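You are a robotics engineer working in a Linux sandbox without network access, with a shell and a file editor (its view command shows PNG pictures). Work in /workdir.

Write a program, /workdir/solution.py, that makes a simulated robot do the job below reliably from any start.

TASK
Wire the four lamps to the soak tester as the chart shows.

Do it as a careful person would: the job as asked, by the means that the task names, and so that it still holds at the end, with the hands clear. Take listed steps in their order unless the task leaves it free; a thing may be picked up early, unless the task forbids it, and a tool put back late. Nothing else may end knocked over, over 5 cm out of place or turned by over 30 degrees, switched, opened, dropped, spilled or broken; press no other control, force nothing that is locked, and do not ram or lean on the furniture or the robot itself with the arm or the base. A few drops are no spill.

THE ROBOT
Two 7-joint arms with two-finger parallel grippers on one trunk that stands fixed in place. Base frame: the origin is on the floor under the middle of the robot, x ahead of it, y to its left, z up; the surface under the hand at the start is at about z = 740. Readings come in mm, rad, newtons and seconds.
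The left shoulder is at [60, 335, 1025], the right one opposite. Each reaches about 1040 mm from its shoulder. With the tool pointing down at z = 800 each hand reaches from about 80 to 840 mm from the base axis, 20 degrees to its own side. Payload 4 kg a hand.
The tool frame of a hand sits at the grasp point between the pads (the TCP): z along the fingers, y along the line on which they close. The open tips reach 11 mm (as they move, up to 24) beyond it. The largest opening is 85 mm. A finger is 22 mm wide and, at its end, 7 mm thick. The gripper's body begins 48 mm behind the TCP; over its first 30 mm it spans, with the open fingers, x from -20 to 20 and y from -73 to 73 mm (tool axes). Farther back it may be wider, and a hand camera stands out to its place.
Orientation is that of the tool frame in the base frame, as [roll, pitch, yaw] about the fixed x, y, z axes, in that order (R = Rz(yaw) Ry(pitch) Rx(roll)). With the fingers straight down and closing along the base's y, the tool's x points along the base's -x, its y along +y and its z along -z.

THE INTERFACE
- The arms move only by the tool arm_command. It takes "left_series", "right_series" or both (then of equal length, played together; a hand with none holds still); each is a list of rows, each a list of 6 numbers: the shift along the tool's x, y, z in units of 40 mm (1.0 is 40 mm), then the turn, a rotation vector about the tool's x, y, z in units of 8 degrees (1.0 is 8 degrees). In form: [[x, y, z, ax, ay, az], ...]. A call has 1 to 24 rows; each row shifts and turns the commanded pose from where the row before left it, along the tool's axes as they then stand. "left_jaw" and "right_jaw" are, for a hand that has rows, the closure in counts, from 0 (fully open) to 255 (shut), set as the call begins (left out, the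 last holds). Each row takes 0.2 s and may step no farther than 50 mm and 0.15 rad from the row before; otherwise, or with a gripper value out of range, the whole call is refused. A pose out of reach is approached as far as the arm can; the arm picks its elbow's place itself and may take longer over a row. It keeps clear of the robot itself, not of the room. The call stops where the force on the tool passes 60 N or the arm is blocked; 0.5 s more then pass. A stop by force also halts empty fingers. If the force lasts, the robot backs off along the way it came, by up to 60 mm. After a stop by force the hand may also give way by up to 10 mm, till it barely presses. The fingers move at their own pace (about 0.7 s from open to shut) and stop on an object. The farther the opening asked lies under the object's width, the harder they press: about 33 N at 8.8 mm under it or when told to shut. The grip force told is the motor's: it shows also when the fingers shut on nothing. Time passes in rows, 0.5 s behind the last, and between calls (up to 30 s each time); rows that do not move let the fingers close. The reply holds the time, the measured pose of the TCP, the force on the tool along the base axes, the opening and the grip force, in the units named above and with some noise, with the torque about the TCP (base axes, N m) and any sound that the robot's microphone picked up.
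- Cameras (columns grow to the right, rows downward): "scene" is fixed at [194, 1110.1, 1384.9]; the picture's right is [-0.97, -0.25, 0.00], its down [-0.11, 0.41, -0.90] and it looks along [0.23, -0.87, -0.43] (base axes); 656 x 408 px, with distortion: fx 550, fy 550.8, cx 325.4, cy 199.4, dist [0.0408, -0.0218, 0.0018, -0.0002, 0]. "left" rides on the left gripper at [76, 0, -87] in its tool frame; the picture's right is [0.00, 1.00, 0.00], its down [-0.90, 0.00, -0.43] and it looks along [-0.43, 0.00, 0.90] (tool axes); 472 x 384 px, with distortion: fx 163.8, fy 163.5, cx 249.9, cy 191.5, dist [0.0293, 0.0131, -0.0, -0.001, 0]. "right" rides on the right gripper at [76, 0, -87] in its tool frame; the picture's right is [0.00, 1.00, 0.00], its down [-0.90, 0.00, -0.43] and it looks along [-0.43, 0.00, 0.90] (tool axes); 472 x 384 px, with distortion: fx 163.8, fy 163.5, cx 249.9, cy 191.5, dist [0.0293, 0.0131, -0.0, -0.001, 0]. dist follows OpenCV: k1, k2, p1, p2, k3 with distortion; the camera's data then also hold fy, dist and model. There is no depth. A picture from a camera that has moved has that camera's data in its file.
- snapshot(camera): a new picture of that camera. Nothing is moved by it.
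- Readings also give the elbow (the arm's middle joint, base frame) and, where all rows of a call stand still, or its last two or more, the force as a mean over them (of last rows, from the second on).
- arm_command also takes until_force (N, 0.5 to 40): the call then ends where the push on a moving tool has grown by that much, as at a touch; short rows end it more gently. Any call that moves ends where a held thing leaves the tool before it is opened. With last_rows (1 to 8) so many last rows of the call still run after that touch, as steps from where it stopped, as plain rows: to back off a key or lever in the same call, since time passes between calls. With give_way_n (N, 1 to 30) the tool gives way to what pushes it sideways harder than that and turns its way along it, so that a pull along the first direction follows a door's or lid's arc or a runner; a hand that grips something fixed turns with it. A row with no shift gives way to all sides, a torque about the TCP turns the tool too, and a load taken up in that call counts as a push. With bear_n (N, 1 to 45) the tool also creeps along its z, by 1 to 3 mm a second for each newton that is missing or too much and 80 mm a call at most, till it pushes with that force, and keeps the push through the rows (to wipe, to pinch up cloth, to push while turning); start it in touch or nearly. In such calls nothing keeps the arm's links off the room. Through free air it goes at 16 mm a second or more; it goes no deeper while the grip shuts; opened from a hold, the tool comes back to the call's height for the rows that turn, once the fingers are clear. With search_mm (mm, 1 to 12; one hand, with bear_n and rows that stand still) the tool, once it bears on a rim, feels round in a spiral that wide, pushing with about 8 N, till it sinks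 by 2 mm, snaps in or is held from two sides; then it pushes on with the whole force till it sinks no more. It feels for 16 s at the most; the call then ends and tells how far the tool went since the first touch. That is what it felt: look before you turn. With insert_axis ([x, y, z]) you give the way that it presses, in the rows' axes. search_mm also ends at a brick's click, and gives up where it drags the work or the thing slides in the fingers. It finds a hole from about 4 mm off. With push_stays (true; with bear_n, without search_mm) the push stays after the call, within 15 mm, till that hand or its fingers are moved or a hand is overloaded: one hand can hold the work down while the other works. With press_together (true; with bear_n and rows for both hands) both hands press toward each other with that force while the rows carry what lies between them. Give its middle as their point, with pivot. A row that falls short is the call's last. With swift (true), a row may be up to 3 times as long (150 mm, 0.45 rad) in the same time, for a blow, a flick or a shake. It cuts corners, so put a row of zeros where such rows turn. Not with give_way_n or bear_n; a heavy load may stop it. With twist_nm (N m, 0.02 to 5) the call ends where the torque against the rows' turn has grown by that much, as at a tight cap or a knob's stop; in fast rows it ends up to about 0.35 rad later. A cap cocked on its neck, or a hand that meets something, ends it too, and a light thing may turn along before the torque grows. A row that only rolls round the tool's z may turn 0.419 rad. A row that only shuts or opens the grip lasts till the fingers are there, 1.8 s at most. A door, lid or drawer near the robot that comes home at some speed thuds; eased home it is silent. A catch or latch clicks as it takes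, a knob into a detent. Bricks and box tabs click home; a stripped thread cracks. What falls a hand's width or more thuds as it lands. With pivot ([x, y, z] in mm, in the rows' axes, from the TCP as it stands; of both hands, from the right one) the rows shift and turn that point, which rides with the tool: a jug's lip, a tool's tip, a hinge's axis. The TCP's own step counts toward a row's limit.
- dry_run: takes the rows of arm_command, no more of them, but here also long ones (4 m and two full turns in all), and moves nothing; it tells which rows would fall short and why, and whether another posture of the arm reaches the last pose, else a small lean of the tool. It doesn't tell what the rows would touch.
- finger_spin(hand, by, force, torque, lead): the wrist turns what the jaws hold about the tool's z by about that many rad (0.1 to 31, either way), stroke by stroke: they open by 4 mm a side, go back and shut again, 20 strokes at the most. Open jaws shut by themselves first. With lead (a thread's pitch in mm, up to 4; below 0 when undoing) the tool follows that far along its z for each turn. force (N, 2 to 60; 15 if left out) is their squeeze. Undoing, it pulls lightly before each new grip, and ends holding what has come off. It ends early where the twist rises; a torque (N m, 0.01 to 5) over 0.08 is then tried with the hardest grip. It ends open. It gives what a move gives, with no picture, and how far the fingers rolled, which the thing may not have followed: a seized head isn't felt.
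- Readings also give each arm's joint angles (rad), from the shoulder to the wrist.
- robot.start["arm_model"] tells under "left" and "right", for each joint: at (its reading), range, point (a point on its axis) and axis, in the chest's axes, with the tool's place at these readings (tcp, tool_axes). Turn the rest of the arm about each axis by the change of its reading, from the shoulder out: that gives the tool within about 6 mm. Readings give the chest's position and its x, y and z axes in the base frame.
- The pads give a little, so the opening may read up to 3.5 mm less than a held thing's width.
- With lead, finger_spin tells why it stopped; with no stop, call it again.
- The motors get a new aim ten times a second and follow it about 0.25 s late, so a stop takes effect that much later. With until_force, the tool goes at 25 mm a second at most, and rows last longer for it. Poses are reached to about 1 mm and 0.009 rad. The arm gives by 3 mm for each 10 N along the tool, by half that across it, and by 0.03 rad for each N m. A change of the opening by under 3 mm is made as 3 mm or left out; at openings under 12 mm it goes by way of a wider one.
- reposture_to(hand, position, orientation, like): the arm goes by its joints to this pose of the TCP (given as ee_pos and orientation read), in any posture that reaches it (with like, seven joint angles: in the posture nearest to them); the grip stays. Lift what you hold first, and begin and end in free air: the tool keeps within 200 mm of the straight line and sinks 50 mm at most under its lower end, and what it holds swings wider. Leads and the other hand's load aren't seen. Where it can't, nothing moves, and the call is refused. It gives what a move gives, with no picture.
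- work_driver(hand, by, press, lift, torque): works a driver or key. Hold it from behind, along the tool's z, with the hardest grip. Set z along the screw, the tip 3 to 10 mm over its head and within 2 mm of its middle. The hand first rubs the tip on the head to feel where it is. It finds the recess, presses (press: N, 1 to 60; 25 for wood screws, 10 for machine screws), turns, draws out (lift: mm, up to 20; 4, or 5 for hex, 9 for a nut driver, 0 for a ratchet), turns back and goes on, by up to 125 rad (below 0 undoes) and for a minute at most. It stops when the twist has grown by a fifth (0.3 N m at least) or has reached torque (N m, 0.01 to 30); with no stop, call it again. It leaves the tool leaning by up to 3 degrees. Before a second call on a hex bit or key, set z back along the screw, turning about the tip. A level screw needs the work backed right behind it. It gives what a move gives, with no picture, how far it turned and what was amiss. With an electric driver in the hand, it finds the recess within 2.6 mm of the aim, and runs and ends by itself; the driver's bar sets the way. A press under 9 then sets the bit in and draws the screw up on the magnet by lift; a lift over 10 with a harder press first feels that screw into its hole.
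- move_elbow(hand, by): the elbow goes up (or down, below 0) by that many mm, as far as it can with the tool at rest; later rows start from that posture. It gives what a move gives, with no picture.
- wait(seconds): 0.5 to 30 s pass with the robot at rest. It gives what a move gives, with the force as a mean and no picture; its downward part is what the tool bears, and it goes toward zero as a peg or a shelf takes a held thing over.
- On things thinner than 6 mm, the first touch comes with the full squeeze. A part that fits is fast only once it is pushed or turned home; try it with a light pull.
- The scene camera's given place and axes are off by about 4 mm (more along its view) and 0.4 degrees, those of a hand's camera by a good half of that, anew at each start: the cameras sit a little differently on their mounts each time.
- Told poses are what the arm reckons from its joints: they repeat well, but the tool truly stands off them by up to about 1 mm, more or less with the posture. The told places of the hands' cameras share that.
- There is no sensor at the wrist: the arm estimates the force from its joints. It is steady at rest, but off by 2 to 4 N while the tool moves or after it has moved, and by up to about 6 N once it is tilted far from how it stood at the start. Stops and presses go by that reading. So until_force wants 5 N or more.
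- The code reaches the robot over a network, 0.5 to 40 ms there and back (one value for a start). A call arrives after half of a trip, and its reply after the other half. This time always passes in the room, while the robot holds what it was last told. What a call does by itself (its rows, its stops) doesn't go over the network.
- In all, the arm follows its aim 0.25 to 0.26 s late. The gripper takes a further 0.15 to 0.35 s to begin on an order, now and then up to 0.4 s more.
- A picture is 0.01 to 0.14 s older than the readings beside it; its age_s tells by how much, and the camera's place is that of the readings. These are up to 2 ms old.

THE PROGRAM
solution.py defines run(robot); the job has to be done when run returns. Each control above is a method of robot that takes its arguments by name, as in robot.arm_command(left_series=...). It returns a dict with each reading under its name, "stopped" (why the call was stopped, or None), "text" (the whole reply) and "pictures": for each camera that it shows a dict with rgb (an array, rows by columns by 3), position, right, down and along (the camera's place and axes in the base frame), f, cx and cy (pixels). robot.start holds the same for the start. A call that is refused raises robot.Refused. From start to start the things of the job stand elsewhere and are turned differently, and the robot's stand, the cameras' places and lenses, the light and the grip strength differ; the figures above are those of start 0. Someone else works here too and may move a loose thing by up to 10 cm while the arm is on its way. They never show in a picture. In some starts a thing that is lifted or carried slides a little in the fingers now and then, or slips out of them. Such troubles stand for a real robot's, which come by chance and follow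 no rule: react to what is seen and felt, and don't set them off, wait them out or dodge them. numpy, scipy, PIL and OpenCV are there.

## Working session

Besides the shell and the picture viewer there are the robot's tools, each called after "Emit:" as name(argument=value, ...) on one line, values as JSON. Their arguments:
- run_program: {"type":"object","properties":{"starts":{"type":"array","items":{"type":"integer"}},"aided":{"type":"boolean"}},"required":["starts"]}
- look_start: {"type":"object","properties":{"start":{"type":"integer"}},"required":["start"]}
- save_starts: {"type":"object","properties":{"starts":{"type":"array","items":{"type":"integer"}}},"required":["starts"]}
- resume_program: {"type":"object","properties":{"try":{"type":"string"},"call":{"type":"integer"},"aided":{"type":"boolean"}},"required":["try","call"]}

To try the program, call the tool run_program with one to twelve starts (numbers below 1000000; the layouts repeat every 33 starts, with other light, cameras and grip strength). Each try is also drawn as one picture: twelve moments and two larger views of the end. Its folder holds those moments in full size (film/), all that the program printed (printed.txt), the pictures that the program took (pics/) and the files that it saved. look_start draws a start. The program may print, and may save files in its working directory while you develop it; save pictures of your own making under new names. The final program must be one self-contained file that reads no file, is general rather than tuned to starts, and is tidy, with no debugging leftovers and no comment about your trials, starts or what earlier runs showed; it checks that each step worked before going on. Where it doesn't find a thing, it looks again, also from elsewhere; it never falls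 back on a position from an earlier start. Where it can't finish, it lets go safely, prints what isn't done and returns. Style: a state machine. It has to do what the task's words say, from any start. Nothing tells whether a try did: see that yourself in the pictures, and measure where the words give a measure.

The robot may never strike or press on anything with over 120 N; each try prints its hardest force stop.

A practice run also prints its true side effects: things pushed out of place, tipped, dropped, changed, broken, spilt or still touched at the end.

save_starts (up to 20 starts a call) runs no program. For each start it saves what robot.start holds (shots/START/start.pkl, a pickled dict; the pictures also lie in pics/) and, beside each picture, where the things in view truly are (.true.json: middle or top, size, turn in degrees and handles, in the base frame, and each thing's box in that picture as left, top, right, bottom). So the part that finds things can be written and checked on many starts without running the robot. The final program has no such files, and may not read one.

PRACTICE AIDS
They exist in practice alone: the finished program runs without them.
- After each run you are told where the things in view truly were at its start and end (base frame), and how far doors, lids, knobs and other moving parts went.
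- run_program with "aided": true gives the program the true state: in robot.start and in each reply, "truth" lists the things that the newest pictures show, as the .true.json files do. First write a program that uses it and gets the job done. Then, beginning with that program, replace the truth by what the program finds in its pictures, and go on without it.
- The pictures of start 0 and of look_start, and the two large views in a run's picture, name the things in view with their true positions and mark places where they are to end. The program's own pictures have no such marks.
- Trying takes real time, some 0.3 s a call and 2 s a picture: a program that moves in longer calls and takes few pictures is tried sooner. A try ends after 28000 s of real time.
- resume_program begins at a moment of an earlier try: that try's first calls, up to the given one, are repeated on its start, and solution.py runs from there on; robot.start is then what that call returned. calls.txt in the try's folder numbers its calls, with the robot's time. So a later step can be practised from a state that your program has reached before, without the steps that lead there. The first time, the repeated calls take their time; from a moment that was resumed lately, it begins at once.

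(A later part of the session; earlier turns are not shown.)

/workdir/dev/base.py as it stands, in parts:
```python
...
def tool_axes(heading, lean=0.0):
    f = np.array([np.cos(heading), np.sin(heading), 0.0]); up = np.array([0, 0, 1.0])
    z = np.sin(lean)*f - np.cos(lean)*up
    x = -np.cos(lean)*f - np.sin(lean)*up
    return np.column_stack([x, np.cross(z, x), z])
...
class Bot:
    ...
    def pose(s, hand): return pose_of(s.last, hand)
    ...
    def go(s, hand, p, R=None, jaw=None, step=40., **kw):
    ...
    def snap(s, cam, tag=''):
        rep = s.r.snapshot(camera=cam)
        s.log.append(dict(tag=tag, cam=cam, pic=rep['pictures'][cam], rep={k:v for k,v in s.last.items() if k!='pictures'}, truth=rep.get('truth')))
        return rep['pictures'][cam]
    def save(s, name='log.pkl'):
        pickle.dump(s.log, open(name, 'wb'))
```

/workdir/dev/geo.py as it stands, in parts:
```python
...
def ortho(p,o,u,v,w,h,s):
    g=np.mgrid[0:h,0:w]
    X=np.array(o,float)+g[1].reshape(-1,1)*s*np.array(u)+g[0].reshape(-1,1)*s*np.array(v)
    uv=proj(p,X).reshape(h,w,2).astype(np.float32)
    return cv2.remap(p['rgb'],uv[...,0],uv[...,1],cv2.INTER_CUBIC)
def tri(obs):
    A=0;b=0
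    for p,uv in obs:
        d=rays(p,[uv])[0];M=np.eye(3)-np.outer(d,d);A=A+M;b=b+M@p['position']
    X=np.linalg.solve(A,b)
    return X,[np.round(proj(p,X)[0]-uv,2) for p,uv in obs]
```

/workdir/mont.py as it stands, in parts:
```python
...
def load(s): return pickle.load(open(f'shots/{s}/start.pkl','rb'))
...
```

View /workdir/view/a.png

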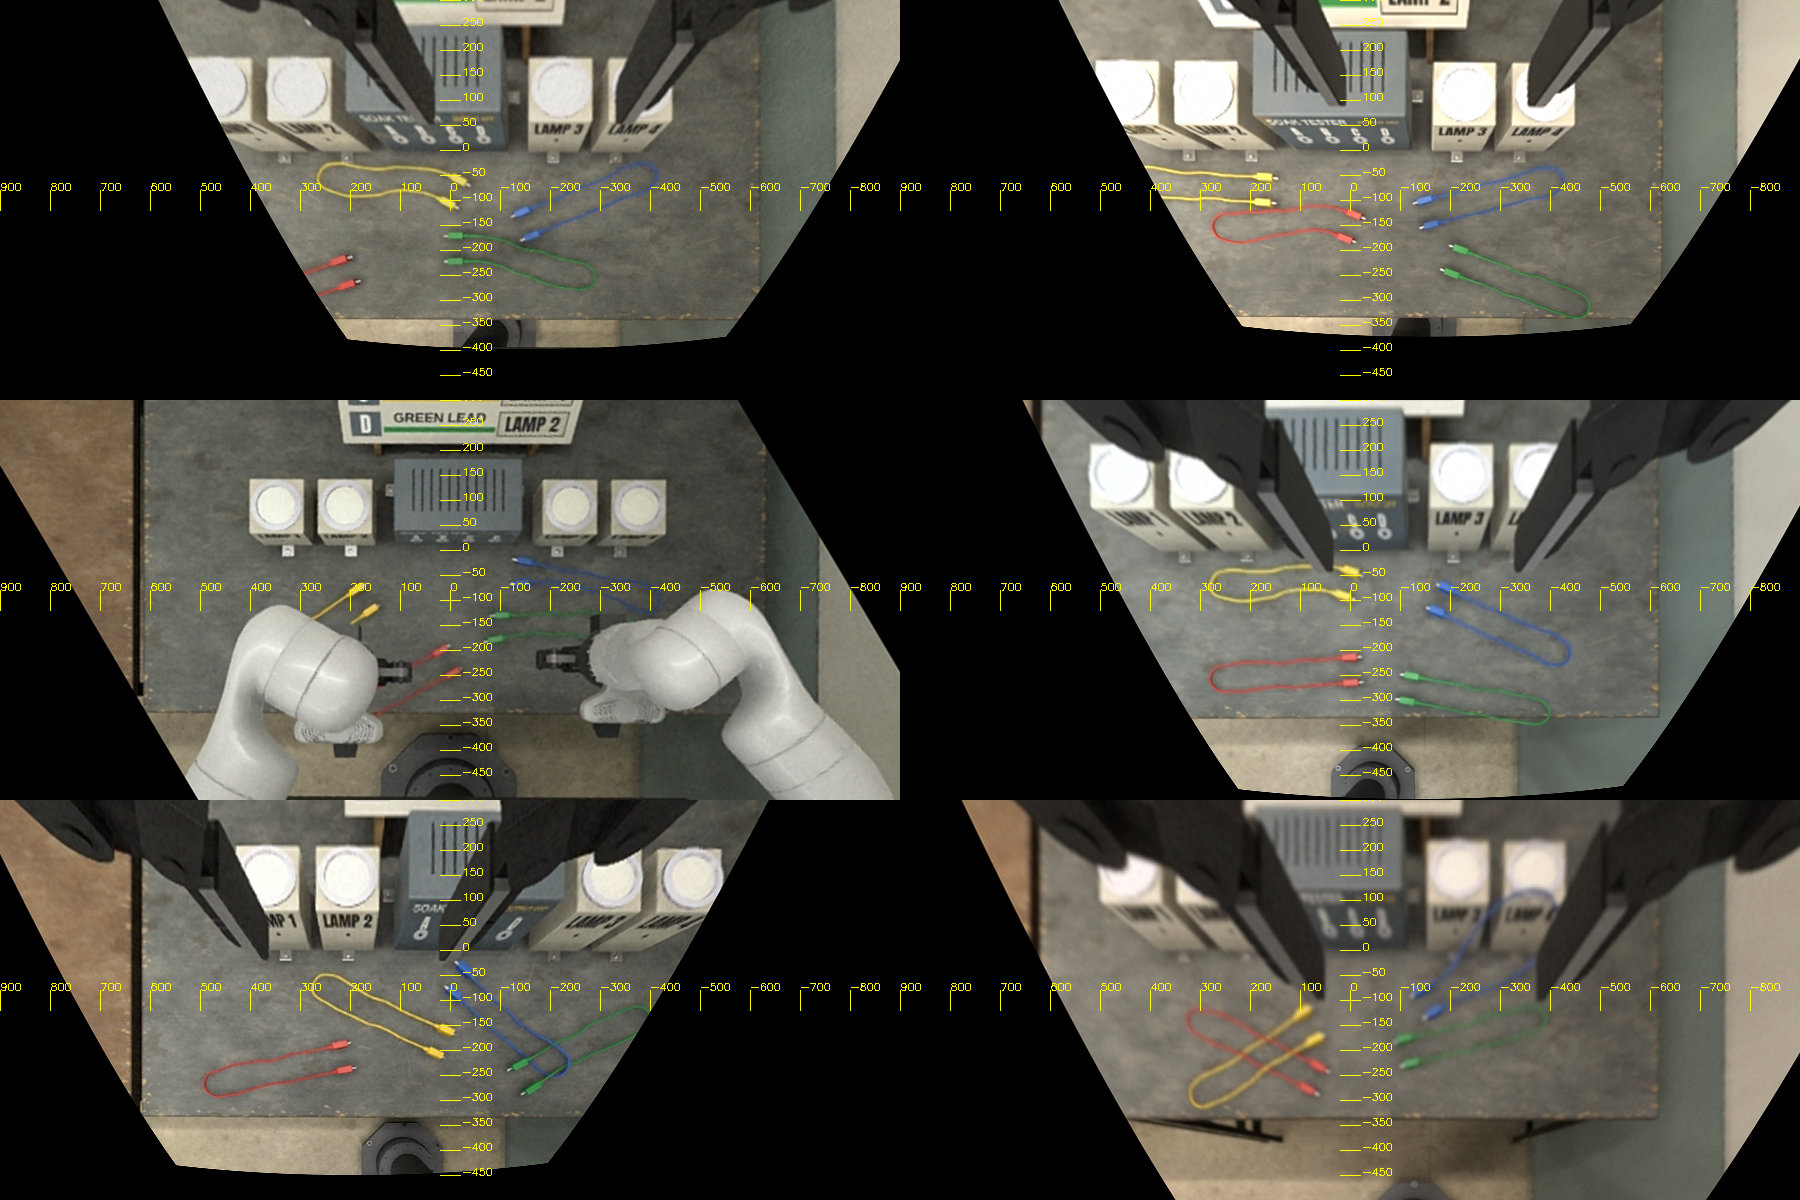

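```bash
cd /workdir && cat dev/base.py > solution.py; cat >> solution.py <<'E'
def run(robot):
    b=Bot(robot); d=np.radians; H='left'
    R=tool_axes(0,d(20)); f=np.array([1,0,0.])
    b.aim[H]=(np.array([535,-95,803.]),R)
    hole=np.array([577,-95.1,782.]); tip=R.T@(hole-np.array([543.6,-95.1,802.2]))
    def tr(tag):
        b.snap(H,tag); t=[t for t in b.log[-1]['truth'] if t['name']=='green plug'][-1]; print('   T',t['centre'],t['tilt'])
    for dy,dz,rv in ((1.5,0,0),(-2.2,0,0),(3,0,0),(0,2.2,0),(0,-2.2,0),(0,3,0),(0,0,[0,6,0]),(0,0,[0,-12,0]),(0,0,[0,0,6]),(0,0,[20,0,0])):
        print('CASE',dy,dz,rv)
        Q=Rot.from_rotvec(d(np.zeros(3)+rv)).as_matrix()@R
        p=hole+[0,dy,dz]-Q@tip
        b.go(H,p-f*25,Q,step=10); b.aim[H]=b.pose(H)
        b.go(H,p-f*3,Q,step=10)
        b.go(H,p+f*8,step=3,until_force=12); print('   DEPTH',b.pose(H)[0]-p)
        b.go(H,p+f*22,step=3,until_force=25); print('   DEPTH',b.pose(H)[0]-p)
        tr('in')
        b.go(H,p-f*25,step=4,until_force=35); tr('out')
    b.save()
E
cat > dev/kin.py <<'E'
import numpy as np, pickle, re,time
from base import *
class Kin:
    def __init__(s,m,chest):
        s.at=np.array(m['at']); s.lo,s.hi=np.array(m['range']).T
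        s.pt=np.array(m['point'])+chest; s.ax=np.array(m['axis']); s.tcp=np.array(m['tcp'])+chest; s.R=np.array(m['tool_axes']).T
    def fk(s,q):
        T=Rot.from_rotvec(s.ax*(q-s.at)[:,None]).as_matrix()
        R=np.eye(3);t=np.zeros(3);P=[];A=[]
        for i in range(7):
            P.append(R@s.pt[i]+t);A.append(R@s.ax[i])
            R=R@T[i]; t=P[-1]-R@s.pt[i]
        return R@s.tcp+t,R@s.R,np.array(P),np.array(A)
    def ik(s,q,p,R):
        for it in range(12):
            a,Q,P,A=s.fk(q)
            e=np.r_[(p-a)/300,Rot.from_matrix(R@Q.T).as_rotvec()]
            if np.abs(e).max()<2e-3: break
            J=np.vstack([np.cross(A,a-P).T/300,A.T])
            dq=J.T@np.linalg.solve(J@J.T+1e-4*np.eye(6),e)
            bad=((q>=s.hi)&(dq>0))|((q<=s.lo)&(dq<0))
            if bad.any():
                J[:,bad]=0; dq=J.T@np.linalg.solve(J@J.T+1e-4*np.eye(6),e)
            q=np.clip(q+np.clip(dq,-.3,.3),s.lo,s.hi)
        return q,np.abs(e).max(),P[3]
if __name__=='__main__':
    D=pickle.load(open('shots/0/start.pkl','rb')); k=Kin(D['arm_model']['left'],np.array(D['chest position'])); d=np.radians
    Js=[np.array(eval(m)) for m in re.findall(r'J (\[.*?\])',open('runs/007_start0/printed.txt').read())]
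    q=Js[2]; s=1;p0,R0=np.array([400,400,1000.]),tool_axes(0,0)
    for i,(p,hd) in enumerate((([450,s*100,850],90),([450,s*100,850],140),([450,s*100,850],0),([450,s*100,850],-90),([450,s*100,850],-140),([300,s*200,850],-90),([300,s*200,850],0),([300,s*200,850],90),([520,s*400,820],0),([520,-s*100,820],0),([420,-s*150,820],s*90),([400,s*400,1000],0))):
        p=np.array(p,float);R=tool_axes(d(hd),d(15));p0,R0=k.fk(q)[:2];rv=Rot.from_matrix(R0.T@R).as_rotvec();t=time.time()
        for u in np.linspace(0,1,13)[1:]: q,e,el=k.ik(q,p0+u*(p-p0),R0@Rot.from_rotvec(rv*u).as_matrix())
        print(np.round(q-Js[6+i],2),round(e,3),np.round(el),round(time.time()-t,3)); q=Js[6+i]
E
python3 dev/kin.py
```

```text
[-0.01 -0.   -0.02  0.    0.01  0.   -0.01] 0.0 [ 287.  196. 1352.] 0.006
[-0.01  0.   -0.01 -0.    0.   -0.    0.01] 0.004 [ 308.  197. 1337.] 0.006
[-0.   -0.    0.    0.   -0.01  0.    0.01] 0.0 [ 273.  284. 1385.] 0.005
[ 0.    0.   -0.   -0.   -0.   -0.01  0.  ] 0.0 [ 369.  453. 1283.] 0.005
[-0.    0.   -0.01 -0.    0.   -0.01 -0.  ] 0.001 [ 423.  449. 1202.] 0.004
[ 0.    0.    0.   -0.01 -0.01 -0.01  0.02] 0.002 [ 253.  520. 1347.] 0.004
[ 0.3  -0.05  0.08 -0.01 -0.01 -0.17 -0.92] 0.0 [ 291.  416. 1366.] 0.013
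[-0.1   0.06 -0.15 -0.01  0.08 -0.07 -0.09] 0.002 [ 281.  328. 1383.] 0.006
[ 0.08 -0.11  0.17  0.   -0.12  0.15  0.08] 0.0 [ 256.  553. 1323.] 0.005
[ 0.  0.  0.  0. -0.  0.  0.] 0.0 [ 407.  196. 1221.] 0.005
[ 0.    0.01 -0.01 -0.01  0.01 -0.01  0.01] 0.002 [ 349.   69. 1184.] 0.003
[-0.05 -0.08  0.05  0.   -0.05  0.09  0.07] 0.0 [ 104.  628. 1319.] 0.005
```

Emit:
resume_program(try="004_start0", call=37, aided=true)

```text
start 0: the program ran to its end; ended at 129 s after 70 calls; force stops 0; side effects: soak green lead b is still touched; picture: runs/008_start0/film.png
truly, at the start (base frame, mm): red lead middle [285.0, 332.0, 742.0]; red plug middle [313.0, 176.0, 746.0], turned -148.0 degrees; red plug middle [360.0, 192.0, 746.0], turned -151.0 degrees; blue lead middle [493.0, -317.0, 742.0]; blue plug middle [409.0, -182.0, 746.0], turned -83.0 degrees; blue plug middle [455.0, -163.0, 746.0], turned -119.0 degrees; yellow lead middle [520.0, 122.0, 742.0]; yellow plug middle [473.0, -19.0, 746.0], turned 38.0 degrees; yellow plug middle [518.0, -41.0, 746.0], turned 64.0 degrees; green lead middle [355.0, -187.0, 742.0]; green plug middle [359.0, -35.0, 746.0], turned 96.0 degrees; green plug middle [409.0, -34.0, 746.0], turned 70.0 degrees
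truly, at the end (base frame, mm): red lead middle [285.0, 332.0, 742.0]; red plug middle [313.0, 176.0, 746.0], turned -148.0 degrees; red plug middle [360.0, 192.0, 746.0], turned -151.0 degrees; blue lead middle [493.0, -317.0, 742.0]; blue plug middle [409.0, -183.0, 746.0], turned 59.0 degrees; blue plug middle [455.0, -163.0, 746.0], turned -146.0 degrees; yellow lead middle [520.0, 122.0, 742.0]; yellow plug middle [473.0, -19.0, 746.0], turned 38.0 degrees; yellow plug middle [518.0, -41.0, 746.0], turned 64.0 degrees; green lead middle [396.0, -185.0, 749.0]; green plug middle [359.0, -34.0, 746.0], turned 17.0 degrees; green plug middle [524.0, -96.0, 783.0], turned 67.0 degrees
3 -0. ]
   DEPTH [ 2.56994602 -0.1         0.08566894]
[110.0 rt 1.6] left n=5 jaw None {'until_force': 25} pos [545.8, -95.3, 792.5] F [-29.6, 9.4, 6.4] gap 13.2 gf 33.0 stop None
       err [-16.3  -0.2  -2.3] [0.7 1.2 0. ]
   DEPTH [ 5.66994602 -0.2        -2.31433106]
   T [556.0, -95.0, 775.0] 108
[113.0 rt 3.9] left n=12 jaw None {'until_force': 35} pos [515.4, -95.8, 795.0] F [-0.1, -0.7, -1.2] gap 13.2 gf 32.6 stop None
       err [ 0.3 -0.7  0.2] [ 0.3 -0.  -0.2]
   T [526.0, -96.0, 778.0] 109
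CASE 0 0 [0, 0, 6]
[113.9 rt 1.3] left n=2 jaw None {} pos [519.3, -99.5, 801.8] F [-0.8, 0.2, -0.2] gap 13.2 gf 33.4 stop None
       err [ 0.5 -0.9 -0.4] [ 0.2  0.  -0.2]
[115.1 rt 1.7] left n=3 jaw None {} pos [540.7, -98.0, 802.8] F [-0.3, 1.9, -1.1] gap 12.8 gf 32.5 stop None
       err [-0.1  0.6  0.6] [-0.2 -0.   0.2]
[116.5 rt 1.7] left n=4 jaw None {'until_force': 12} pos [546.4, -99.1, 802.7] F [-11.1, 1.4, 2.7] gap 12.8 gf 32.6 stop None
       err [-5.4 -0.5  0.5] [-0.   0.4  0.2]
   DEPTH [ 2.61703131 -0.50874933  0.5       ]
[118.0 rt 1.9] left n=5 jaw None {'until_force': 25} pos [551.0, -98.4, 798.1] F [-22.6, 5.5, 2.3] gap 13.2 gf 32.7 stop None
       err [-14.8   0.2  -4.1] [0.6 1.5 0.1]
   DEPTH [ 7.21703131  0.19125067 -4.1       ]
   T [556.0, -98.0, 779.0] 97
[120.9 rt 3.6] left n=12 jaw None {'until_force': 35} pos [517.9, -98.5, 802.2] F [0.5, 0.5, -0.1] gap 12.8 gf 33.5 stop None
       err [-0.9  0.1  0. ] [-0.  -0.1  0.1]
   T [524.0, -98.0, 783.0] 98
CASE 0 0 [20, 0, 0]
[122.0 rt 1.4] left n=3 jaw None {} pos [518.5, -101.5, 800.3] F [-0.6, -0.5, 0.6] gap 13.2 gf 32.7 stop None
       err [-0.1  0.5 -0.7] [-0.  -0.2  0. ]
[123.1 rt 1.4] left n=3 jaw None {} pos [540.3, -102.1, 800.9] F [-1.8, -1.5, -0.3] gap 12.8 gf 33.1 stop None
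       err [-0.3 -0.1 -0.1] [-0.  -0.2  0.1]
[124.4 rt 1.5] left n=4 jaw None {'until_force': 12} pos [546.6, -103.1, 800.8] F [-9.2, 2.8, 1.5] gap 12.8 gf 32.8 stop None
       err [-5.  -1.1 -0.2] [0.1 0.5 0.1]
   DEPTH [ 3.         -1.0911931  -0.18179094]
[126.0 rt 1.5] left n=5 jaw None {'until_force': 25} pos [547.4, -104.6, 800.3] F [-28.9, 7.6, 6.7] gap 13.2 gf 32.5 stop None
       err [-18.2  -2.6  -0.7] [0.6 1.7 0.3]
   DEPTH [ 3.8        -2.5911931  -0.68179094]
   T [552.0, -98.0, 782.0] 96
[128.9 rt 3.3] left n=12 jaw None {'until_force': 35} pos [517.9, -102.0, 800.9] F [-0.1, 0.8, -0.9] gap 13.2 gf 33.0 stop None
       err [-0.7  0.  -0.1] [-0.1  0.  -0. ]
   T [524.0, -96.0, 783.0] 98
```

```bash
cd /workdir && d=$(ls -d runs/* | tail -1); grep -E "CASE|DEPTH|heard| T |until_force" $d/printed.txt | sed -e 's/.*until_force.: /   u/' -e 's/pos.*F /F /' | cut -c1-75 | tr '\n' ' ' | sed 's/CASE/\nCASE/g; s/  */ /g'
```

```text
CASE 1.5 0 0 u12} F [-9.6, 0.2, 0.3] gap 13.2 gf 33.1 stop None DEPTH [ 3.2 -1.3 0. ] u25} F [-22.4, 5.6, 6.1] gap 13.2 gf 32.7 stop None > heard: snap DEPTH [10.2 -1.5 -0.1] T [562.0, -95.0, 782.0] 90 u35} F [0.7, -0.2, 0.8] gap 13.2 gf 33.0 stop None > heard: pop T [527.0, -94.0, 781.0] 90 
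CASE -2.2 0 0 u12} F [-8.3, 4.4, 1.0] gap 13.2 gf 32.7 stop None DEPTH [ 3.1 2.1 -0.1] u25} F [-23.1, 7.4, 7.3] gap 13.2 gf 32.7 stop None > heard: snap DEPTH [10.1 1.6 0. ] T [562.0, -95.0, 782.0] 90 u35} F [-0.4, -0.8, -0.5] gap 13.2 gf 32.4 stop None > heard: pop T [527.0, -98.0, 782.0] 90 
CASE 3 0 0 u12} F [-9.3, -2.1, 1.5] gap 12.8 gf 32.8 stop None DEPTH [ 3.3 -2.6 -0.2] u25} F [-19.0, 1.9, 3.5] gap 12.8 gf 32.8 stop None > heard: snap DEPTH [10. -2.7 -0.1] T [562.0, -95.0, 782.0] 90 u35} F [0.8, -0.2, 0.6] gap 12.8 gf 32.3 stop None > heard: pop T [527.0, -92.0, 781.0] 91 
CASE 0 2.2 0 u12} F [-9.0, 0.3, -1.5] gap 12.8 gf 33.0 stop None DEPTH [ 3.2 -0.1 -2.1] u25} F [-21.3, 5.2, 3.2] gap 12.8 gf 32.6 stop None > heard: snap DEPTH [10.2 0.1 -2.1] T [562.0, -95.0, 782.0] 89 u35} F [0.6, -0.2, -1.2] gap 12.8 gf 32.5 stop None > heard: pop T [528.0, -96.0, 784.0] 90 
CASE 0 -2.2 0 u12} F [-2.3, 0.2, 1.0] gap 12.8 gf 32.6 stop stopped in row 3 (left han DEPTH [ 0.3 -0.3 1.4] u25} F [-3.0, -0.1, 2.3] gap 12.8 gf 33.2 stop stopped in row 8 (left ha > heard: snap DEPTH [10.3 0. 2. ] T [562.0, -95.0, 782.0] 90 u35} F [-0.7, 0.0, -0.3] gap 12.8 gf 32.7 stop None > heard: pop T [527.0, -96.0, 777.0] 91 
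CASE 0 3 0 u12} F [-7.2, 0.8, -1.5] gap 12.8 gf 32.8 stop None DEPTH [ 3.4 0.1 -2.9] u25} F [-18.2, 5.0, 2.1] gap 12.8 gf 33.2 stop None > heard: snap DEPTH [10.5 -0.1 -2.8] T [562.0, -95.0, 782.0] 89 u35} F [0.7, -0.2, -0.7] gap 12.8 gf 32.9 stop None > heard: pop T [527.0, -95.0, 785.0] 90 
CASE 0 0 [0, 6, 0] u12} F [-8.9, 1.4, 2.6] gap 12.8 gf 33.0 stop None DEPTH [ 3.50555635 0.2 -0.28059296] u25} F [-25.6, 8.2, 10.2] gap 12.8 gf 33.1 stop None DEPTH [ 6.30555635 -0.1 -0.08059296] T [557.0, -95.0, 785.0] 83 u35} F [-1.0, -0.9, 0.2] gap 12.8 gf 32.6 stop None T [528.0, -95.0, 784.0] 84 
CASE 0 0 [0, -12, 0] u12} F [-11.9, 3.8, 3.0] gap 12.8 gf 33.1 stop None DEPTH [ 2.56994602 -0.1 0.08566894] u25} F [-29.6, 9.4, 6.4] gap 13.2 gf 33.0 stop None DEPTH [ 5.66994602 -0.2 -2.31433106] T [556.0, -95.0, 775.0] 108 u35} F [-0.1, -0.7, -1.2] gap 13.2 gf 32.6 stop None T [526.0, -96.0, 778.0] 109 
CASE 0 0 [0, 0, 6] u12} F [-11.1, 1.4, 2.7] gap 12.8 gf 32.6 stop None DEPTH [ 2.61703131 -0.50874933 0.5 ] u25} F [-22.6, 5.5, 2.3] gap 13.2 gf 32.7 stop None DEPTH [ 7.21703131 0.19125067 -4.1 ] T [556.0, -98.0, 779.0] 97 u35} F [0.5, 0.5, -0.1] gap 12.8 gf 33.5 stop None T [524.0, -98.0, 783.0] 98 
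CASE 0 0 [20, 0, 0] u12} F [-9.2, 2.8, 1.5] gap 12.8 gf 32.8 stop None DEPTH [ 3. -1.0911931 -0.18179094] u25} F [-28.9, 7.6, 6.7] gap 13.2 gf 32.5 stop None DEPTH [ 3.8 -2.5911931 -0.68179094] T [552.0, -98.0, 782.0] 96 u35} F [-0.1, 0.8, -0.9] gap 13.2 gf 33.0 stop None T [524.0, -96.0, 783.0] 98 
```

```bash
cd /workdir
cat > dev/t6.py <<'E'
import pickle,sys; sys.path.insert(0,'dev')
from geo import *
log=pickle.load(open('runs/003_start0/log.pkl','rb'))
f=lambda x,y:((x+.5)/1.3-.5,(y+.5)/1.3-.5)
P=[]
for a,b in (((396,188),(1017,214)),((268,188),(880,214)),((386,288),(1021,341)),((278,288),(877,341))):
    X,e=tri([(log[0]['pic'],f(*a)),(log[1]['pic'],f(b[0]-614,b[1]))]);print(X-[577,-20,740],e);P.append(X)
v=P[0]-P[2];print(np.linalg.norm(v)/3);v[1]=0;v/=np.linalg.norm(v)
im=ortho(log[1]['pic'],P[2]+[0,100,0]-v*60,[0,-1,0],v,1000,640,.5)[:,:,::-1].copy();o=im.copy()
for k in range(0,1000,40): cv2.line(o,(k,0),(k,999),(0,0,255));cv2.line(o,(0,k),(999,k),(0,0,255))
cv2.imwrite('view/a.png',cv2.addWeighted(im,.8,o,.2,0))
E
python3 dev/t6.py
```

```text
[177.69832539 130.93911826 101.25301053] [array([0.34, 0.05]), array([-0.37, -0.02])]
[178.27748218 -66.43842445 100.87891838] [array([ 0.49, -0.04]), array([-0.54,  0.  ])]
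[265.47447382 131.87466883 254.3751232 ] [array([-0.31, -0.1 ]), array([0.44, 0.12])]
[265.16891513 -64.91633628 254.48469467] [array([ 0.14, -0.04]), array([-0.22,  0.05])]
58.833011212517135
```

View /workdir/view/a.png

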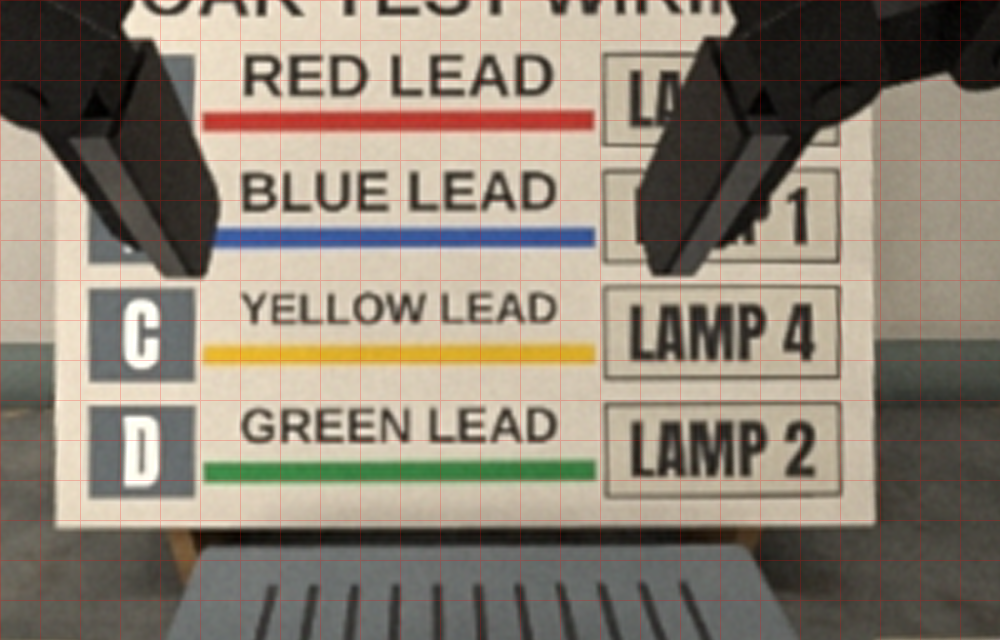

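```bash
cd /workdir && mkdir -p src && cat > src/a_base.py <<'E'
"""Wire the four lamps to the soak tester as the chart shows.

The program finds the tester and the lamps, measures their sockets, reads the
chart, and then takes one plug after the other from the bench and pushes it
home.  A plug that cannot be taken where it lies is first laid somewhere better.

Lengths are in mm, angles in rad, forces in N.  The "rig" frame lies on the
bench under the middle of the tester's front: x into the boxes, y to the left.
A plug's frame lies in the middle of its body, with x along the pin.
"""
import itertools
from dataclasses import dataclass
from enum import Enum, auto

import cv2
import numpy as np
from scipy.optimize import least_squares, linear_sum_assignment
from scipy.spatial.transform import Rotation

DEG = np.pi / 180
UP = np.array([0.0, 0.0, 1.0])

# The equipment, in the rig frame.
BENCH_HEIGHT = 740.0
BENCH_FRONT, BENCH_HALF_WIDTH = -335.0, 620.0
PORT_Y = (75.0, 25.0, -25.0, -75.0)
LAMP_Y = (330.0, 205.0, -205.0, -330.0)
SOCKET_Z = 42.0
TESTER_HALF_WIDTH, TESTER_HEIGHT = 113.0, 107.0
LAMP_HALF_WIDTH, LAMP_HEIGHT = 50.0, 92.0

# The leads.
HUES = {"red": 1.0, "yellow": 54.0, "green": 136.0, "blue": 222.0}
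BODY_HALF_LENGTH, BODY_HALF_WIDTH = 15.0, 6.5
PIN_LENGTH = 10.0

# The hand.
TIP_REACH = 23.6
FINGER_HALF_WIDTH = 11.0
FULL_OPENING = 85.0
CLEAR_ROWS = 208


# ---------------------------------------------------------------- geometry

def turn(vector):
    """The rotation matrix of a rotation vector."""
    return Rotation.from_rotvec(vector).as_matrix()


def turn_between(first, second):
    """The rotation vector from one set of axes to another, in the first one's axes."""
    return Rotation.from_matrix(first.T @ second).as_rotvec()


def wrap(angle):
    return (angle + np.pi) % (2 * np.pi) - np.pi


def lattice(*axes):
    """All combinations of the given coordinates, one to a row."""
    return np.stack(np.meshgrid(*axes, indexing="ij"), -1).reshape(-1, len(axes)).astype(float)


def ramp(value, low, high):
    return np.clip((value - low) / (high - low), 0.0, 1.0)


class Pose:
    """A place p with axes R."""

    def __init__(self, p=(0.0, 0.0, 0.0), R=None):
        self.p = np.array(p, float)
        self.R = np.eye(3) if R is None else R

    def __matmul__(self, other):
        return Pose(self.p + self.R @ other.p, self.R @ other.R)

    def inverse(self):
        return Pose(-self.R.T @ self.p, self.R.T)

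    def outward(self, points):
        return np.asarray(points, float) @ self.R.T + self.p

    def inward(self, points):
        return (np.asarray(points, float) - self.p) @ self.R

    def shifted(self, by):
        return Pose(self.p + by, self.R)

    def at_height(self, z):
        return Pose((self.p[0], self.p[1], z), self.R)

    @property
    def heading(self):
        return np.arctan2(self.R[1, 0], self.R[0, 0])

    @property
    def pitch(self):
        return -np.arcsin(self.R[2, 0])

    def steps_to(self, goal, step, angle):
        """Evenly spaced poses from here (left out) to the goal."""
        swing = turn_between(self.R, goal.R)
        count = int(np.ceil(max(1, np.linalg.norm(goal.p - self.p) / step,
                                np.linalg.norm(swing) / angle)))
        return [Pose(self.p + (goal.p - self.p) * k / count, self.R @ turn(swing * k / count))
                for k in range(1, count + 1)]


def level_pose(p, heading, pitch=0.0):
    return Pose(p, turn(UP * heading) @ turn((0.0, pitch, 0.0)))


def tool_pose(p, heading, lean):
    """Fingers down, camera looking toward `heading`, finger tips ahead of the wrist by `lean`."""
    return Pose(p, turn(UP * heading) @ turn((0.0, np.pi - lean, 0.0)))


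E
cat > src/b_motion.py <<'E'
# ---------------------------------------------------------------- motion

class Hindered(Exception):
    """A step did not go as planned."""


class Kinematics:
    """Foresees the postures that an arm goes through along a path of the tool."""

    def __init__(self, model, chest):
        self.at = np.array(model["at"])
        self.low, self.high = np.array(model["range"]).T
        self.points = chest.outward(model["point"])
        self.axes = np.array(model["axis"]) @ chest.R.T
        self.tool = chest @ Pose(model["tcp"], np.array(model["tool_axes"]).T)

    def forward(self, joints):
        """The tool's pose, and a point and the axis of each joint."""
        R, shift, points, axes = np.eye(3), np.zeros(3), [], []
        for point, axis, own in zip(self.points, self.axes,
                                    turn(self.axes * (joints - self.at)[:, None])):
            points.append(R @ point + shift)
            axes.append(R @ axis)
            R = R @ own
            shift = points[-1] - R @ point
        return Pose(shift, R) @ self.tool, np.array(points), np.array(axes)

    def solve(self, joints, goal):
        """The nearest posture that reaches the goal and its joints' places, or None."""
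        for _ in range(12):
            tool, points, axes = self.forward(joints)
            error = np.r_[(goal.p - tool.p) / 300, tool.R @ turn_between(tool.R, goal.R)]
            if np.abs(error).max() < 3e-3:
                return joints, points
            jacobian = np.vstack([np.cross(axes, tool.p - points).T / 300, axes.T])
            for _ in range(2):
                change = jacobian.T @ np.linalg.solve(jacobian @ jacobian.T + 1e-4 * np.eye(6), error)
                jacobian[:, np.where(change > 0, joints >= self.high, joints <= self.low)] = 0
            joints = np.clip(joints + np.clip(change, -0.3, 0.3), self.low, self.high)
        return None


class Arm:
    """One arm with its gripper and camera, moved by poses in the base frame."""

    STILL = [0.0] * 6

    def __init__(self, robot, name):
        self.robot, self.name = robot, name
        self.side = 1 if name == "left" else -1
        self.reply = robot.start
        chest = Pose(robot.start["chest position"], np.array(robot.start["chest axes"]).T)
        self.kinematics = Kinematics(robot.start["arm_model"][name], chest)
        self.aim = self.pose
        self.rest = tool_pose((430, self.side * 410, 1180), 0.0, 20 * DEG)
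        self.rest_joints = self.joints
        self.mount = Pose()
        self.sounds = []

    def reading(self, key):
        return np.array(self.reply[f"{self.name}_{key}"], float)

    @property
    def pose(self):
        return Pose(self.reading("ee_pos"),
                    Rotation.from_euler("xyz", self.reading("orientation")).as_matrix())

    @property
    def joints(self):
        return self.reading("joint angles")

    @property
    def gap(self):
        return float(self.reading("finger_gap"))

    def send(self, rows, opening=None, **options):
        """One call of arm_command; tells whether all of its rows were carried out."""
        options[f"{self.name}_series"] = rows
        if opening is not None:
            options[f"{self.name}_jaw"] = int(round(255 * (1 - opening / FULL_OPENING)))
        self.reply = self.robot.arm_command(**options)
        self.sounds += [line for line in self.reply["text"].splitlines() if line.startswith("heard")]
        return not self.reply["stopped"] and "out of reach" not in self.reply["text"]

    def follow(self, path, step, pause, **options):
        """Runs through the poses of the path; tells whether the end was reached."""
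        poses = [self.aim]
        for goal in path:
            poses += poses[-1].steps_to(goal, step, 0.14)
        rows = [np.r_[here.inward(there.p) / 40, turn_between(here.R, there.R) / (8 * DEG)].tolist()
                for here, there in zip(poses, poses[1:])] + [self.STILL] * pause
        for first in range(0, len(rows), 24):
            if not self.send(rows[first:first + 24], **options):
                self.aim = self.pose
                return False
        self.aim = poses[-1]
        return True

    def move(self, *path, step=40.0, **options):
        """A move through free air, which has to arrive."""
        if not self.follow(path, step, 1, **options):
            raise Hindered(f"the {self.name} arm did not arrive: {self.reply['stopped'] or 'out of reach'}")
        # The commanded pose is never told: keep the estimate of it near the measured one.
        measured = self.pose
        self.aim = Pose((self.aim.p + measured.p) / 2,
                        self.aim.R @ turn(turn_between(self.aim.R, measured.R) / 2))

    def press(self, goal, force, step=3.0):
        """Moves toward the goal until the push has grown by `force`; tells whether it has."""
        touched = not self.follow([goal], step, 0, until_force=force)
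        if touched and np.linalg.norm(turn_between(self.aim.R, goal.R)) < 2 * DEG:
            self.aim = Pose(self.aim.p, goal.R)
        return touched

    def set_opening(self, opening):
        self.send([self.STILL], opening=opening)

    def reposture(self, pose, joints):
        """Takes up the posture nearest to the given one, if the robot finds a way to it."""
        try:
            self.reply = self.robot.reposture_to(
                hand=self.name, position=pose.p.tolist(), like=joints.tolist(),
                orientation=Rotation.from_matrix(pose.R).as_euler("xyz").tolist())
        except self.robot.Refused:
            return
        self.aim = self.pose

    def flip_wrist(self):
        """Turns the wrist over, so that the last joint has room to both sides."""
        joints = self.joints
        if abs(joints[6]) > np.pi / 2:
            joints[4:] = wrap(joints[4] + np.pi), -joints[5], wrap(joints[6] + np.pi)
            self.reposture(self.pose, joints)

    def park(self):
        """Goes out of the other arm's way, and brings back an elbow that has drifted."""
        if np.linalg.norm(self.pose.p - self.rest.p) > 10:
            self.move(self.rest, step=48.0)

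    def skeleton(self, joints):
        """Points along the arm, from the shoulder to the finger tips."""
        tool, points, _ = self.kinematics.forward(joints)
        chain = (points[0], points[1], points[3], points[5], tool.p)
        return np.vstack([np.linspace(a, b, 6) for a, b in zip(chain, chain[1:])])


E
cat > src/c_vision.py <<'E'
# ---------------------------------------------------------------- pictures

class View:
    """A picture with the pose of the camera that took it."""

    def __init__(self, picture, mount=None):
        self.rgb = np.asarray(picture["rgb"], np.float32)
        self.told = Pose(picture["position"],
                         np.column_stack([picture[axis] for axis in ("right", "down", "along")]))
        self.pose = self.told @ (mount or Pose())
        self.focal = np.array([picture["f"], picture.get("fy", picture["f"])])
        self.centre = np.array([picture["cx"], picture["cy"]])
        self.dist = np.array(picture.get("dist", np.zeros(5)), float)
        self.last_row = self.rgb.shape[0] - 1 if mount is None else CLEAR_ROWS
        self.white = np.full(3, 110.0, np.float32)
        self.tints = {}

    def distort(self, flat):
        k1, k2, p1, p2, k3 = self.dist
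        x, y = flat[..., 0], flat[..., 1]
        r2 = x * x + y * y
        gain = 1 + r2 * (k1 + r2 * (k2 + r2 * k3))
        return np.stack([x * gain + 2 * p1 * x * y + p2 * (r2 + 2 * x * x),
                         y * gain + 2 * p2 * x * y + p1 * (r2 + 2 * y * y)], -1)

    def project(self, points, pose=None):
        local = (pose or self.pose).inward(points)
        flat = np.clip(local[..., :2] / np.maximum(local[..., 2:], 1e-3), -1.6, 1.6)
        return self.distort(flat) * self.focal + self.centre

    def flatten(self, pixels):
        """Pixels as undistorted coordinates at unit distance."""
        bent = (np.asarray(pixels, float) - self.centre) / self.focal
        flat = bent
        for _ in range(8):
            flat = flat + 0.7 * (bent - self.distort(flat))
        return flat

    def hits(self, pixels, frame, axis):
        """Where the pixels' rays meet the plane on which that coordinate of the frame is zero."""
        flat = self.flatten(pixels)
        camera = frame.inverse() @ self.pose
        rays = np.concatenate([flat, np.ones_like(flat[..., :1])], -1) @ camera.R.T
        closing = np.maximum(-np.sign(camera.p[axis]) * rays[..., axis:axis + 1], 1e-6)
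        return camera.p + rays * abs(camera.p[axis]) / closing

    def sees(self, points):
        column, row = np.moveaxis(self.project(points), -1, 0)
        return (column > 1) & (column < self.rgb.shape[1] - 2) & (row > 1) & (row < self.last_row)

    def sample(self, image, points):
        """The image's values at a row or a grid of points in space."""
        pixels = self.project(points).astype(np.float32)
        values = cv2.remap(image, pixels.reshape(len(pixels), -1, 2), None, cv2.INTER_LINEAR)
        return values.reshape(pixels.shape[:-1] + image.shape[2:])

    def balance(self, bench):
        """Takes the colour of the bench, at those of the points that are in view, as grey."""
        seen = bench[self.sees(bench)]
        if len(seen) > 30:
            self.white = np.maximum(np.median(self.sample(self.rgb, seen), 0), 10).astype(np.float32)

    @property
    def grey(self):
        return (self.rgb / self.white)[..., :2].mean(2)

    def sort_colours(self, rig):
        """Works out how far each pixel shows each lead's colour, from 0 to 1."""
        hue, saturation, value = cv2.split(cv2.cvtColor(self.rgb / self.white, cv2.COLOR_RGB2HSV))
        rows, columns = np.indices(hue.shape)
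        front = self.hits(np.stack([columns, rows], -1), rig, 0)
        on_tester = (np.abs(front[..., 1]) < LAMP_Y[1] - LAMP_HALF_WIDTH) & (front[..., 2] > -4)
        for colour, wanted in HUES.items():
            # The tester's housing is a dull blue itself.
            dull = np.where(on_tester, 0.40, 0.16) if colour == "blue" else 0.16
            off_hue = np.abs((hue - wanted + 180) % 360 - 180)
            self.tints[colour] = (ramp(saturation, dull, 0.27 + 0.65 * dull) * ramp(off_hue, 26, 18)
                                  * ramp(saturation * value, 0.10, 0.22)).astype(np.float32)


# ---------------------------------------------------------------- the rig

def rig_pattern():
    """Points of the rig, and how much lighter than average they look."""
    rows = []
    for y in LAMP_Y:
        rows += [(x, y + dy, LAMP_HEIGHT, 0.85) for x, dy in ((50, 0), (20, 0), (80, 0), (50, 30), (50, -30))]
        rows += [(0, y + dy, 15, 0.15) for dy in (-38, 0, 38)]
        rows += [(-25, y + dy, 0, -0.15) for dy in (-38, 20, 38)]
    for y in (-100, -50, 0, 50, 100):
        rows += [(0, y, 15, -0.55), (0, y, 50, -0.55), (-25, y, 0, -0.15),
                 (15, y, TESTER_HEIGHT, -0.15), (100, y, TESTER_HEIGHT, -0.15)]
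    for y in (400, -400):
        rows += [(50, y, LAMP_HEIGHT, -0.25), (0, y, 15, -0.15)]
    rows = np.array(rows, float)
    return rows[:, :3], rows[:, 3]


def locate_rig(views):
    """The rig's rough frame, from the dark tester between the light lamps, or None."""
    points, weights = rig_pattern()
    greys = [cv2.GaussianBlur(view.grey, (0, 0), 1) for view in views]

    def scores(trials):
        placed = np.einsum("tij,pj->tpi", turn(np.outer(trials[:, 2], UP)), points)
        placed += np.c_[trials[:, :2], np.full(len(trials), BENCH_HEIGHT)][:, None]
        total = 0
        for view, grey in zip(views, greys):
            light = view.sample(grey, placed)
            total = total + ((light > 0.42) * (np.clip(light, 0.5, 1.8) - 1.15)) @ weights
        return total / len(views)

    trials = lattice(np.arange(450, 900, 15), np.arange(-240, 241, 15), np.arange(-20, 21, 5) * DEG)
    for spacing in (4.0, 1.2, 0.0):
        found = np.concatenate([scores(part) for part in np.array_split(trials, 8)])
        best = trials[np.argmax(found)]
        trials = best + lattice(*[range(-5, 6)] * 3) * (1, 1, DEG / 4) * spacing
    return level_pose((best[0], best[1], BENCH_HEIGHT), best[2]) if found.max() > 8 else None


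def upright_patch(view, frame, middle, half_width, half_height, grain):
    """The grey picture of an upright rectangle on the rig's front, seen square on."""
    across = np.arange(half_width, -half_width - grain / 2, -grain)
    down = np.arange(half_height, -half_height - grain / 2, -grain)
    offsets = np.stack(np.broadcast_arrays(0.0, across[None], down[:, None]), -1)
    return view.sample(view.grey, middle + offsets @ frame.R.T)


def spot_socket(view, frame, expected, ringed, leeway):
    """The pixel of a socket within `leeway` of where it is expected, or None."""
    grain, half = 0.5, 16.0 if ringed else 9.0
    if not view.sees(expected + UP * half):
        return None
    span = np.arange(-half, half + grain / 2, grain)
    radius = np.hypot(span[None], span[:, None])
    model = ramp(radius, 2.0, 5.0) * (ramp(radius, 15.0, 11.0).clip(0.25) if ringed else 1.0)
    patch = upright_patch(view, frame, expected, half + leeway, half + leeway, grain)
    match = cv2.matchTemplate(patch, model.astype(np.float32), cv2.TM_CCOEFF_NORMED)
    _, likeness, _, (column, row) = cv2.minMaxLoc(match)
    if likeness < 0.7 or patch[row:row + len(span), column:column + len(span)].std() < 0.04:
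        return None
    return view.project(expected + frame.R @ (0.0, leeway - column * grain, leeway - row * grain))


class Rig:
    """The tester and the lamps.  Sockets 0 to 3 are the tester's, 4 to 7 the lamps', from the left."""

    DRAWING = lattice([0.0], PORT_Y + LAMP_Y, [SOCKET_Z])

    def __init__(self, frame):
        self.frame = frame
        self.places = self.DRAWING.copy()
        self.sightings = []

    @property
    def bench(self):
        return self.frame.p[2]

    def socket(self, index):
        return self.frame @ Pose(self.places[index])

    def seat(self, index):
        """The pose of a plug that is home in that socket."""
        return self.socket(index) @ Pose((-BODY_HALF_LENGTH, 0, 0))

    def times_seen(self):
        return np.bincount([index for _, _, index, _ in self.sightings], minlength=len(self.places))

    def measure(self, looks, leeway):
        """Fits the sockets' places and the hand cameras' mounts to (arm, view) pairs."""
        self.sightings = []
        for (arm, view), index in itertools.product(looks, range(len(self.places))):
            place = self.socket(index).p
            sight = self.frame.R.T @ (place - view.pose.p)
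            if sight[0] > 0.5 * np.linalg.norm(sight):
                pixel = spot_socket(view, self.frame, place, index < len(PORT_Y), leeway)
                if pixel is not None:
                    self.sightings.append((arm, view, index, pixel))
        if len(self.sightings) < 3:
            return
        arms = list(dict.fromkeys(arm for arm, _ in looks))
        spread = np.r_[30, 30, 1.0, 5 * DEG, [1.0, 2.0, 0.3] * len(LAMP_Y),
                       [2.0, 2.0, 3.0, 0.3 * DEG, 0.3 * DEG, 0.3 * DEG] * len(arms)]
        origin, heading = self.frame.at_height(BENCH_HEIGHT).p, self.frame.heading

        def unpack(unknowns):
            values = unknowns * spread
            places = self.DRAWING + np.r_[np.zeros(12), values[4:16]].reshape(-1, 3)
            mounts = {arm: Pose(v[:3], turn(v[3:])) for arm, v in zip(arms, values[16:].reshape(-1, 6))}
            return level_pose(origin + values[:3], heading + values[3]), places, mounts

        def misfit(unknowns):
            frame, places, mounts = unpack(unknowns)
            errors = np.concatenate([view.project(frame.outward(places[index]), view.told @ mounts[arm]) - pixel
                                     for arm, view, index, pixel in self.sightings]) / 0.35
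            return np.r_[errors / (1 + errors ** 2 / 4) ** 0.25, unknowns]

        self.frame, self.places, mounts = unpack(least_squares(misfit, np.zeros(len(spread))).x)
        for arm, view in looks:
            arm.mount = mounts[arm]
            view.pose = view.told @ arm.mount
        self.sightings = [(arm, view, index, pixel) for arm, view, index, pixel in self.sightings
                          if np.linalg.norm(view.project(self.socket(index).p) - pixel) < 1.5]

    def labels(self, index):
        """Pictures of the letter or digit that is printed by a socket, 24 pixels high."""
        offset, height = ((0, 0, 25.0), 22.0) if index < len(PORT_Y) else ((0, -33.5, 28.5), 24.0)
        middle = self.socket(index).outward(offset)
        return [upright_patch(view, self.frame, middle, height * 0.42, height * 0.55, height / 24)
                for _, view, seen, _ in self.sightings if seen == index and view.sees(middle + UP * height / 2)]


# ---------------------------------------------------------------- the chart

def chart_bar(view, colour):
    """The left and right end of the chart's bar of that colour, undistorted, or None."""
    mask = (view.tints[colour][:view.last_row] > 0.5).astype(np.uint8)
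    count, parts = cv2.connectedComponents(mask)
    bars = []
    for part in range(1, count):
        points = view.flatten(np.argwhere(parts == part)[:, ::-1])
        if len(points) < 80:
            continue
        middle = points.mean(0)
        _, spread, (axis, _) = np.linalg.svd(points - middle, full_matrices=False)
        if spread[0] > 12 * spread[1] and abs(axis[0]) > 0.9:
            half = axis * np.sign(axis[0]) * spread[0] * np.sqrt(3 / len(points))
            bars.append((len(points), [middle + half, middle - half]))
    return np.array(max(bars, key=lambda bar: bar[0])[1]) if bars else None


def read_chart(view, rig):
    """For each colour, the sockets whose labels match those at the ends of its bar, or None."""
    bars = {colour: chart_bar(view, colour) for colour in HUES}
    if any(ends is None for ends in bars.values()):
        return None
    # Lengths on the sheet are given for bars of 196 mm; the camera sees it upside down.
    colours = sorted(bars, key=lambda colour: -bars[colour][:, 1].mean())
    lines = 58.5 * np.arange(len(colours))
    to_picture, _ = cv2.findHomography(lattice(lines, [0, 196])[:, ::-1].copy(),
                                       np.vstack([bars[colour] for colour in colours]))

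    def sign(x, y, height):
        sheet = np.stack(np.meshgrid(np.arange(-16, 17), np.arange(-17, 18)), -1) * height / 24 + (x, y)
        pixels = view.distort(cv2.perspectiveTransform(sheet, to_picture)) * view.focal + view.centre
        return cv2.remap(view.grey, pixels.astype(np.float32), None, cv2.INTER_LINEAR)

    matched = []
    for x, height, sockets in ((-31, 36.0, range(0, 4)), (298, 29.0, range(4, 8))):
        labels = [rig.labels(index) for index in sockets]
        likeness = np.array([[max((cv2.matchTemplate(sign(x, y - 10, height), label, cv2.TM_CCOEFF_NORMED).max()
                                   for label in pictures), default=0.0) for pictures in labels] for y in lines])
        rows, columns = linear_sum_assignment(-likeness)
        if np.sort(likeness[rows, columns])[1] < 0.6:
            return None
        matched.append([sockets[column] for column in columns])
    return dict(zip(colours, zip(*matched)))


E
cat > dev/hook.py <<'E'


# ---- development wrapper
import pickle as _pk, time as _tm, traceback as _tb
class _Spy:
    def __init__(s, robot):
        s._r = robot; s.start = robot.start; s.Refused = robot.Refused; s.log = []; s.last = robot.start; s.n = 0; s.tag = ''
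    def __getattr__(s, name):
        fn = getattr(s._r, name)
        def call(**kw):
            s.n += 1
            try: rep = fn(**kw)
            except s.Refused as e:
                print(f'  #{s.n} {name} REFUSED {e}'); raise
            if name == 'snapshot':
                cam = kw['camera']; pic = dict(rep['pictures'][cam])
                pic['rgb'] = cv2.imencode('.png', pic['rgb'])[1]
                s.truth = rep.get('truth')
                s.log.append(dict(tag=s.tag, n=s.n, cam=cam, pic=pic, truth=rep.get('truth'), rep={k: v for k, v in s.last.items() if k not in ('pictures', 'truth', 'text')}))
                print(f'  #{s.n} pic {len(s.log)-1} {cam}')
            elif name != 'dry_run':
                s.last = rep
                h = kw.get('hand') or ('left' if 'left_series' in kw else 'right')
                std = ('clock', '_ee_pos', '_orientation', '_contact_force', '_moment', '_finger_gap', '_finger_force', '_joint angles', '_elbow', 'chest', 'joints allow', 'mean force')
                extra = [l[:130] for l in rep['text'].split('\n') if not any(k in l.split(':')[0] for k in std)]
                o = {k: v for k, v in kw.items() if 'series' not in k and k not in ('position', 'orientation', 'like', 'hand')}
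                print(f"  #{s.n} t{rep['clock']:.0f} {h[0]} {name if name!='arm_command' else len(kw[h+'_series'])} {o or ''} p{rep[h+'_ee_pos']} F{rep[h+'_contact_force']} g{rep[h+'_finger_gap']}/{rep[h+'_finger_force']} el{rep[h+'_elbow'][1]:.0f} {' | '.join(extra)}")
            return rep
        return call
_run = run
def run(robot):
    global SPY
    SPY = _Spy(robot); SPY.extra = {}
    try: _run(SPY)
    except Exception: print('CRASH', _tb.format_exc())
    finally: _pk.dump(dict(log=SPY.log, extra=SPY.extra), open('log.pkl', 'wb'))
E
cat > dev/e1.py <<'E'
def run(robot):
    arms=[Arm(robot,'left'),Arm(robot,'right')]
    views=[View(p) for p in robot.start['pictures'].values()]
    for v in views: v.balance(lattice(np.arange(400,540,10),np.arange(-300,301,20),[BENCH_HEIGHT]))
    rig=Rig(locate_rig(views)); print(rig.frame.p,rig.frame.heading/DEG)
    robot.extra['rough']=(rig.frame.p,rig.frame.heading)
    for a in arms:
        a.move(tool_pose((420,a.side*190,1090),0,0)); a.flip_wrist(); a.park(); print(a.joints)
    looks=[]
    for a in arms:
        s=a.side
        for x,y,z,h,l in ((-110,20,150,0,38),(-90,120,130,-35,20),(-80,265,150,0,38),(-90,150,130,30,15)):
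            a.move(rig.frame@tool_pose((x,s*y,z),s*h*DEG,l*DEG))
            v=View(robot.snapshot(camera=a.name)['pictures'][a.name],a.mount)
            v.balance(rig.frame.outward(lattice(np.arange(-320,-10,12),np.arange(-500,501,12),[0])))
            looks.append((a,v)); rig.measure(looks,22 if len(looks)==1 else 10)
            print(rig.frame.p,rig.frame.heading/DEG,rig.times_seen(),a.mount.p,turn_between(np.eye(3),a.mount.R)/DEG)
        a.move(rig.frame@tool_pose((-120,s*80,250),0,30*DEG),rig.frame@tool_pose((50,s*20,330),0,58*DEG))
        robot.snapshot(camera=a.name); print(a.joints)
        a.move(rig.frame@tool_pose((-185,s*170,260),0,10*DEG)); robot.snapshot(camera=a.name)
        a.park(); print(a.joints)
    print(rig.places)
E
cat src/a_base.py src/b_motion.py src/c_vision.py dev/e1.py dev/hook.py > solution.py
```

```text
(no output)
```

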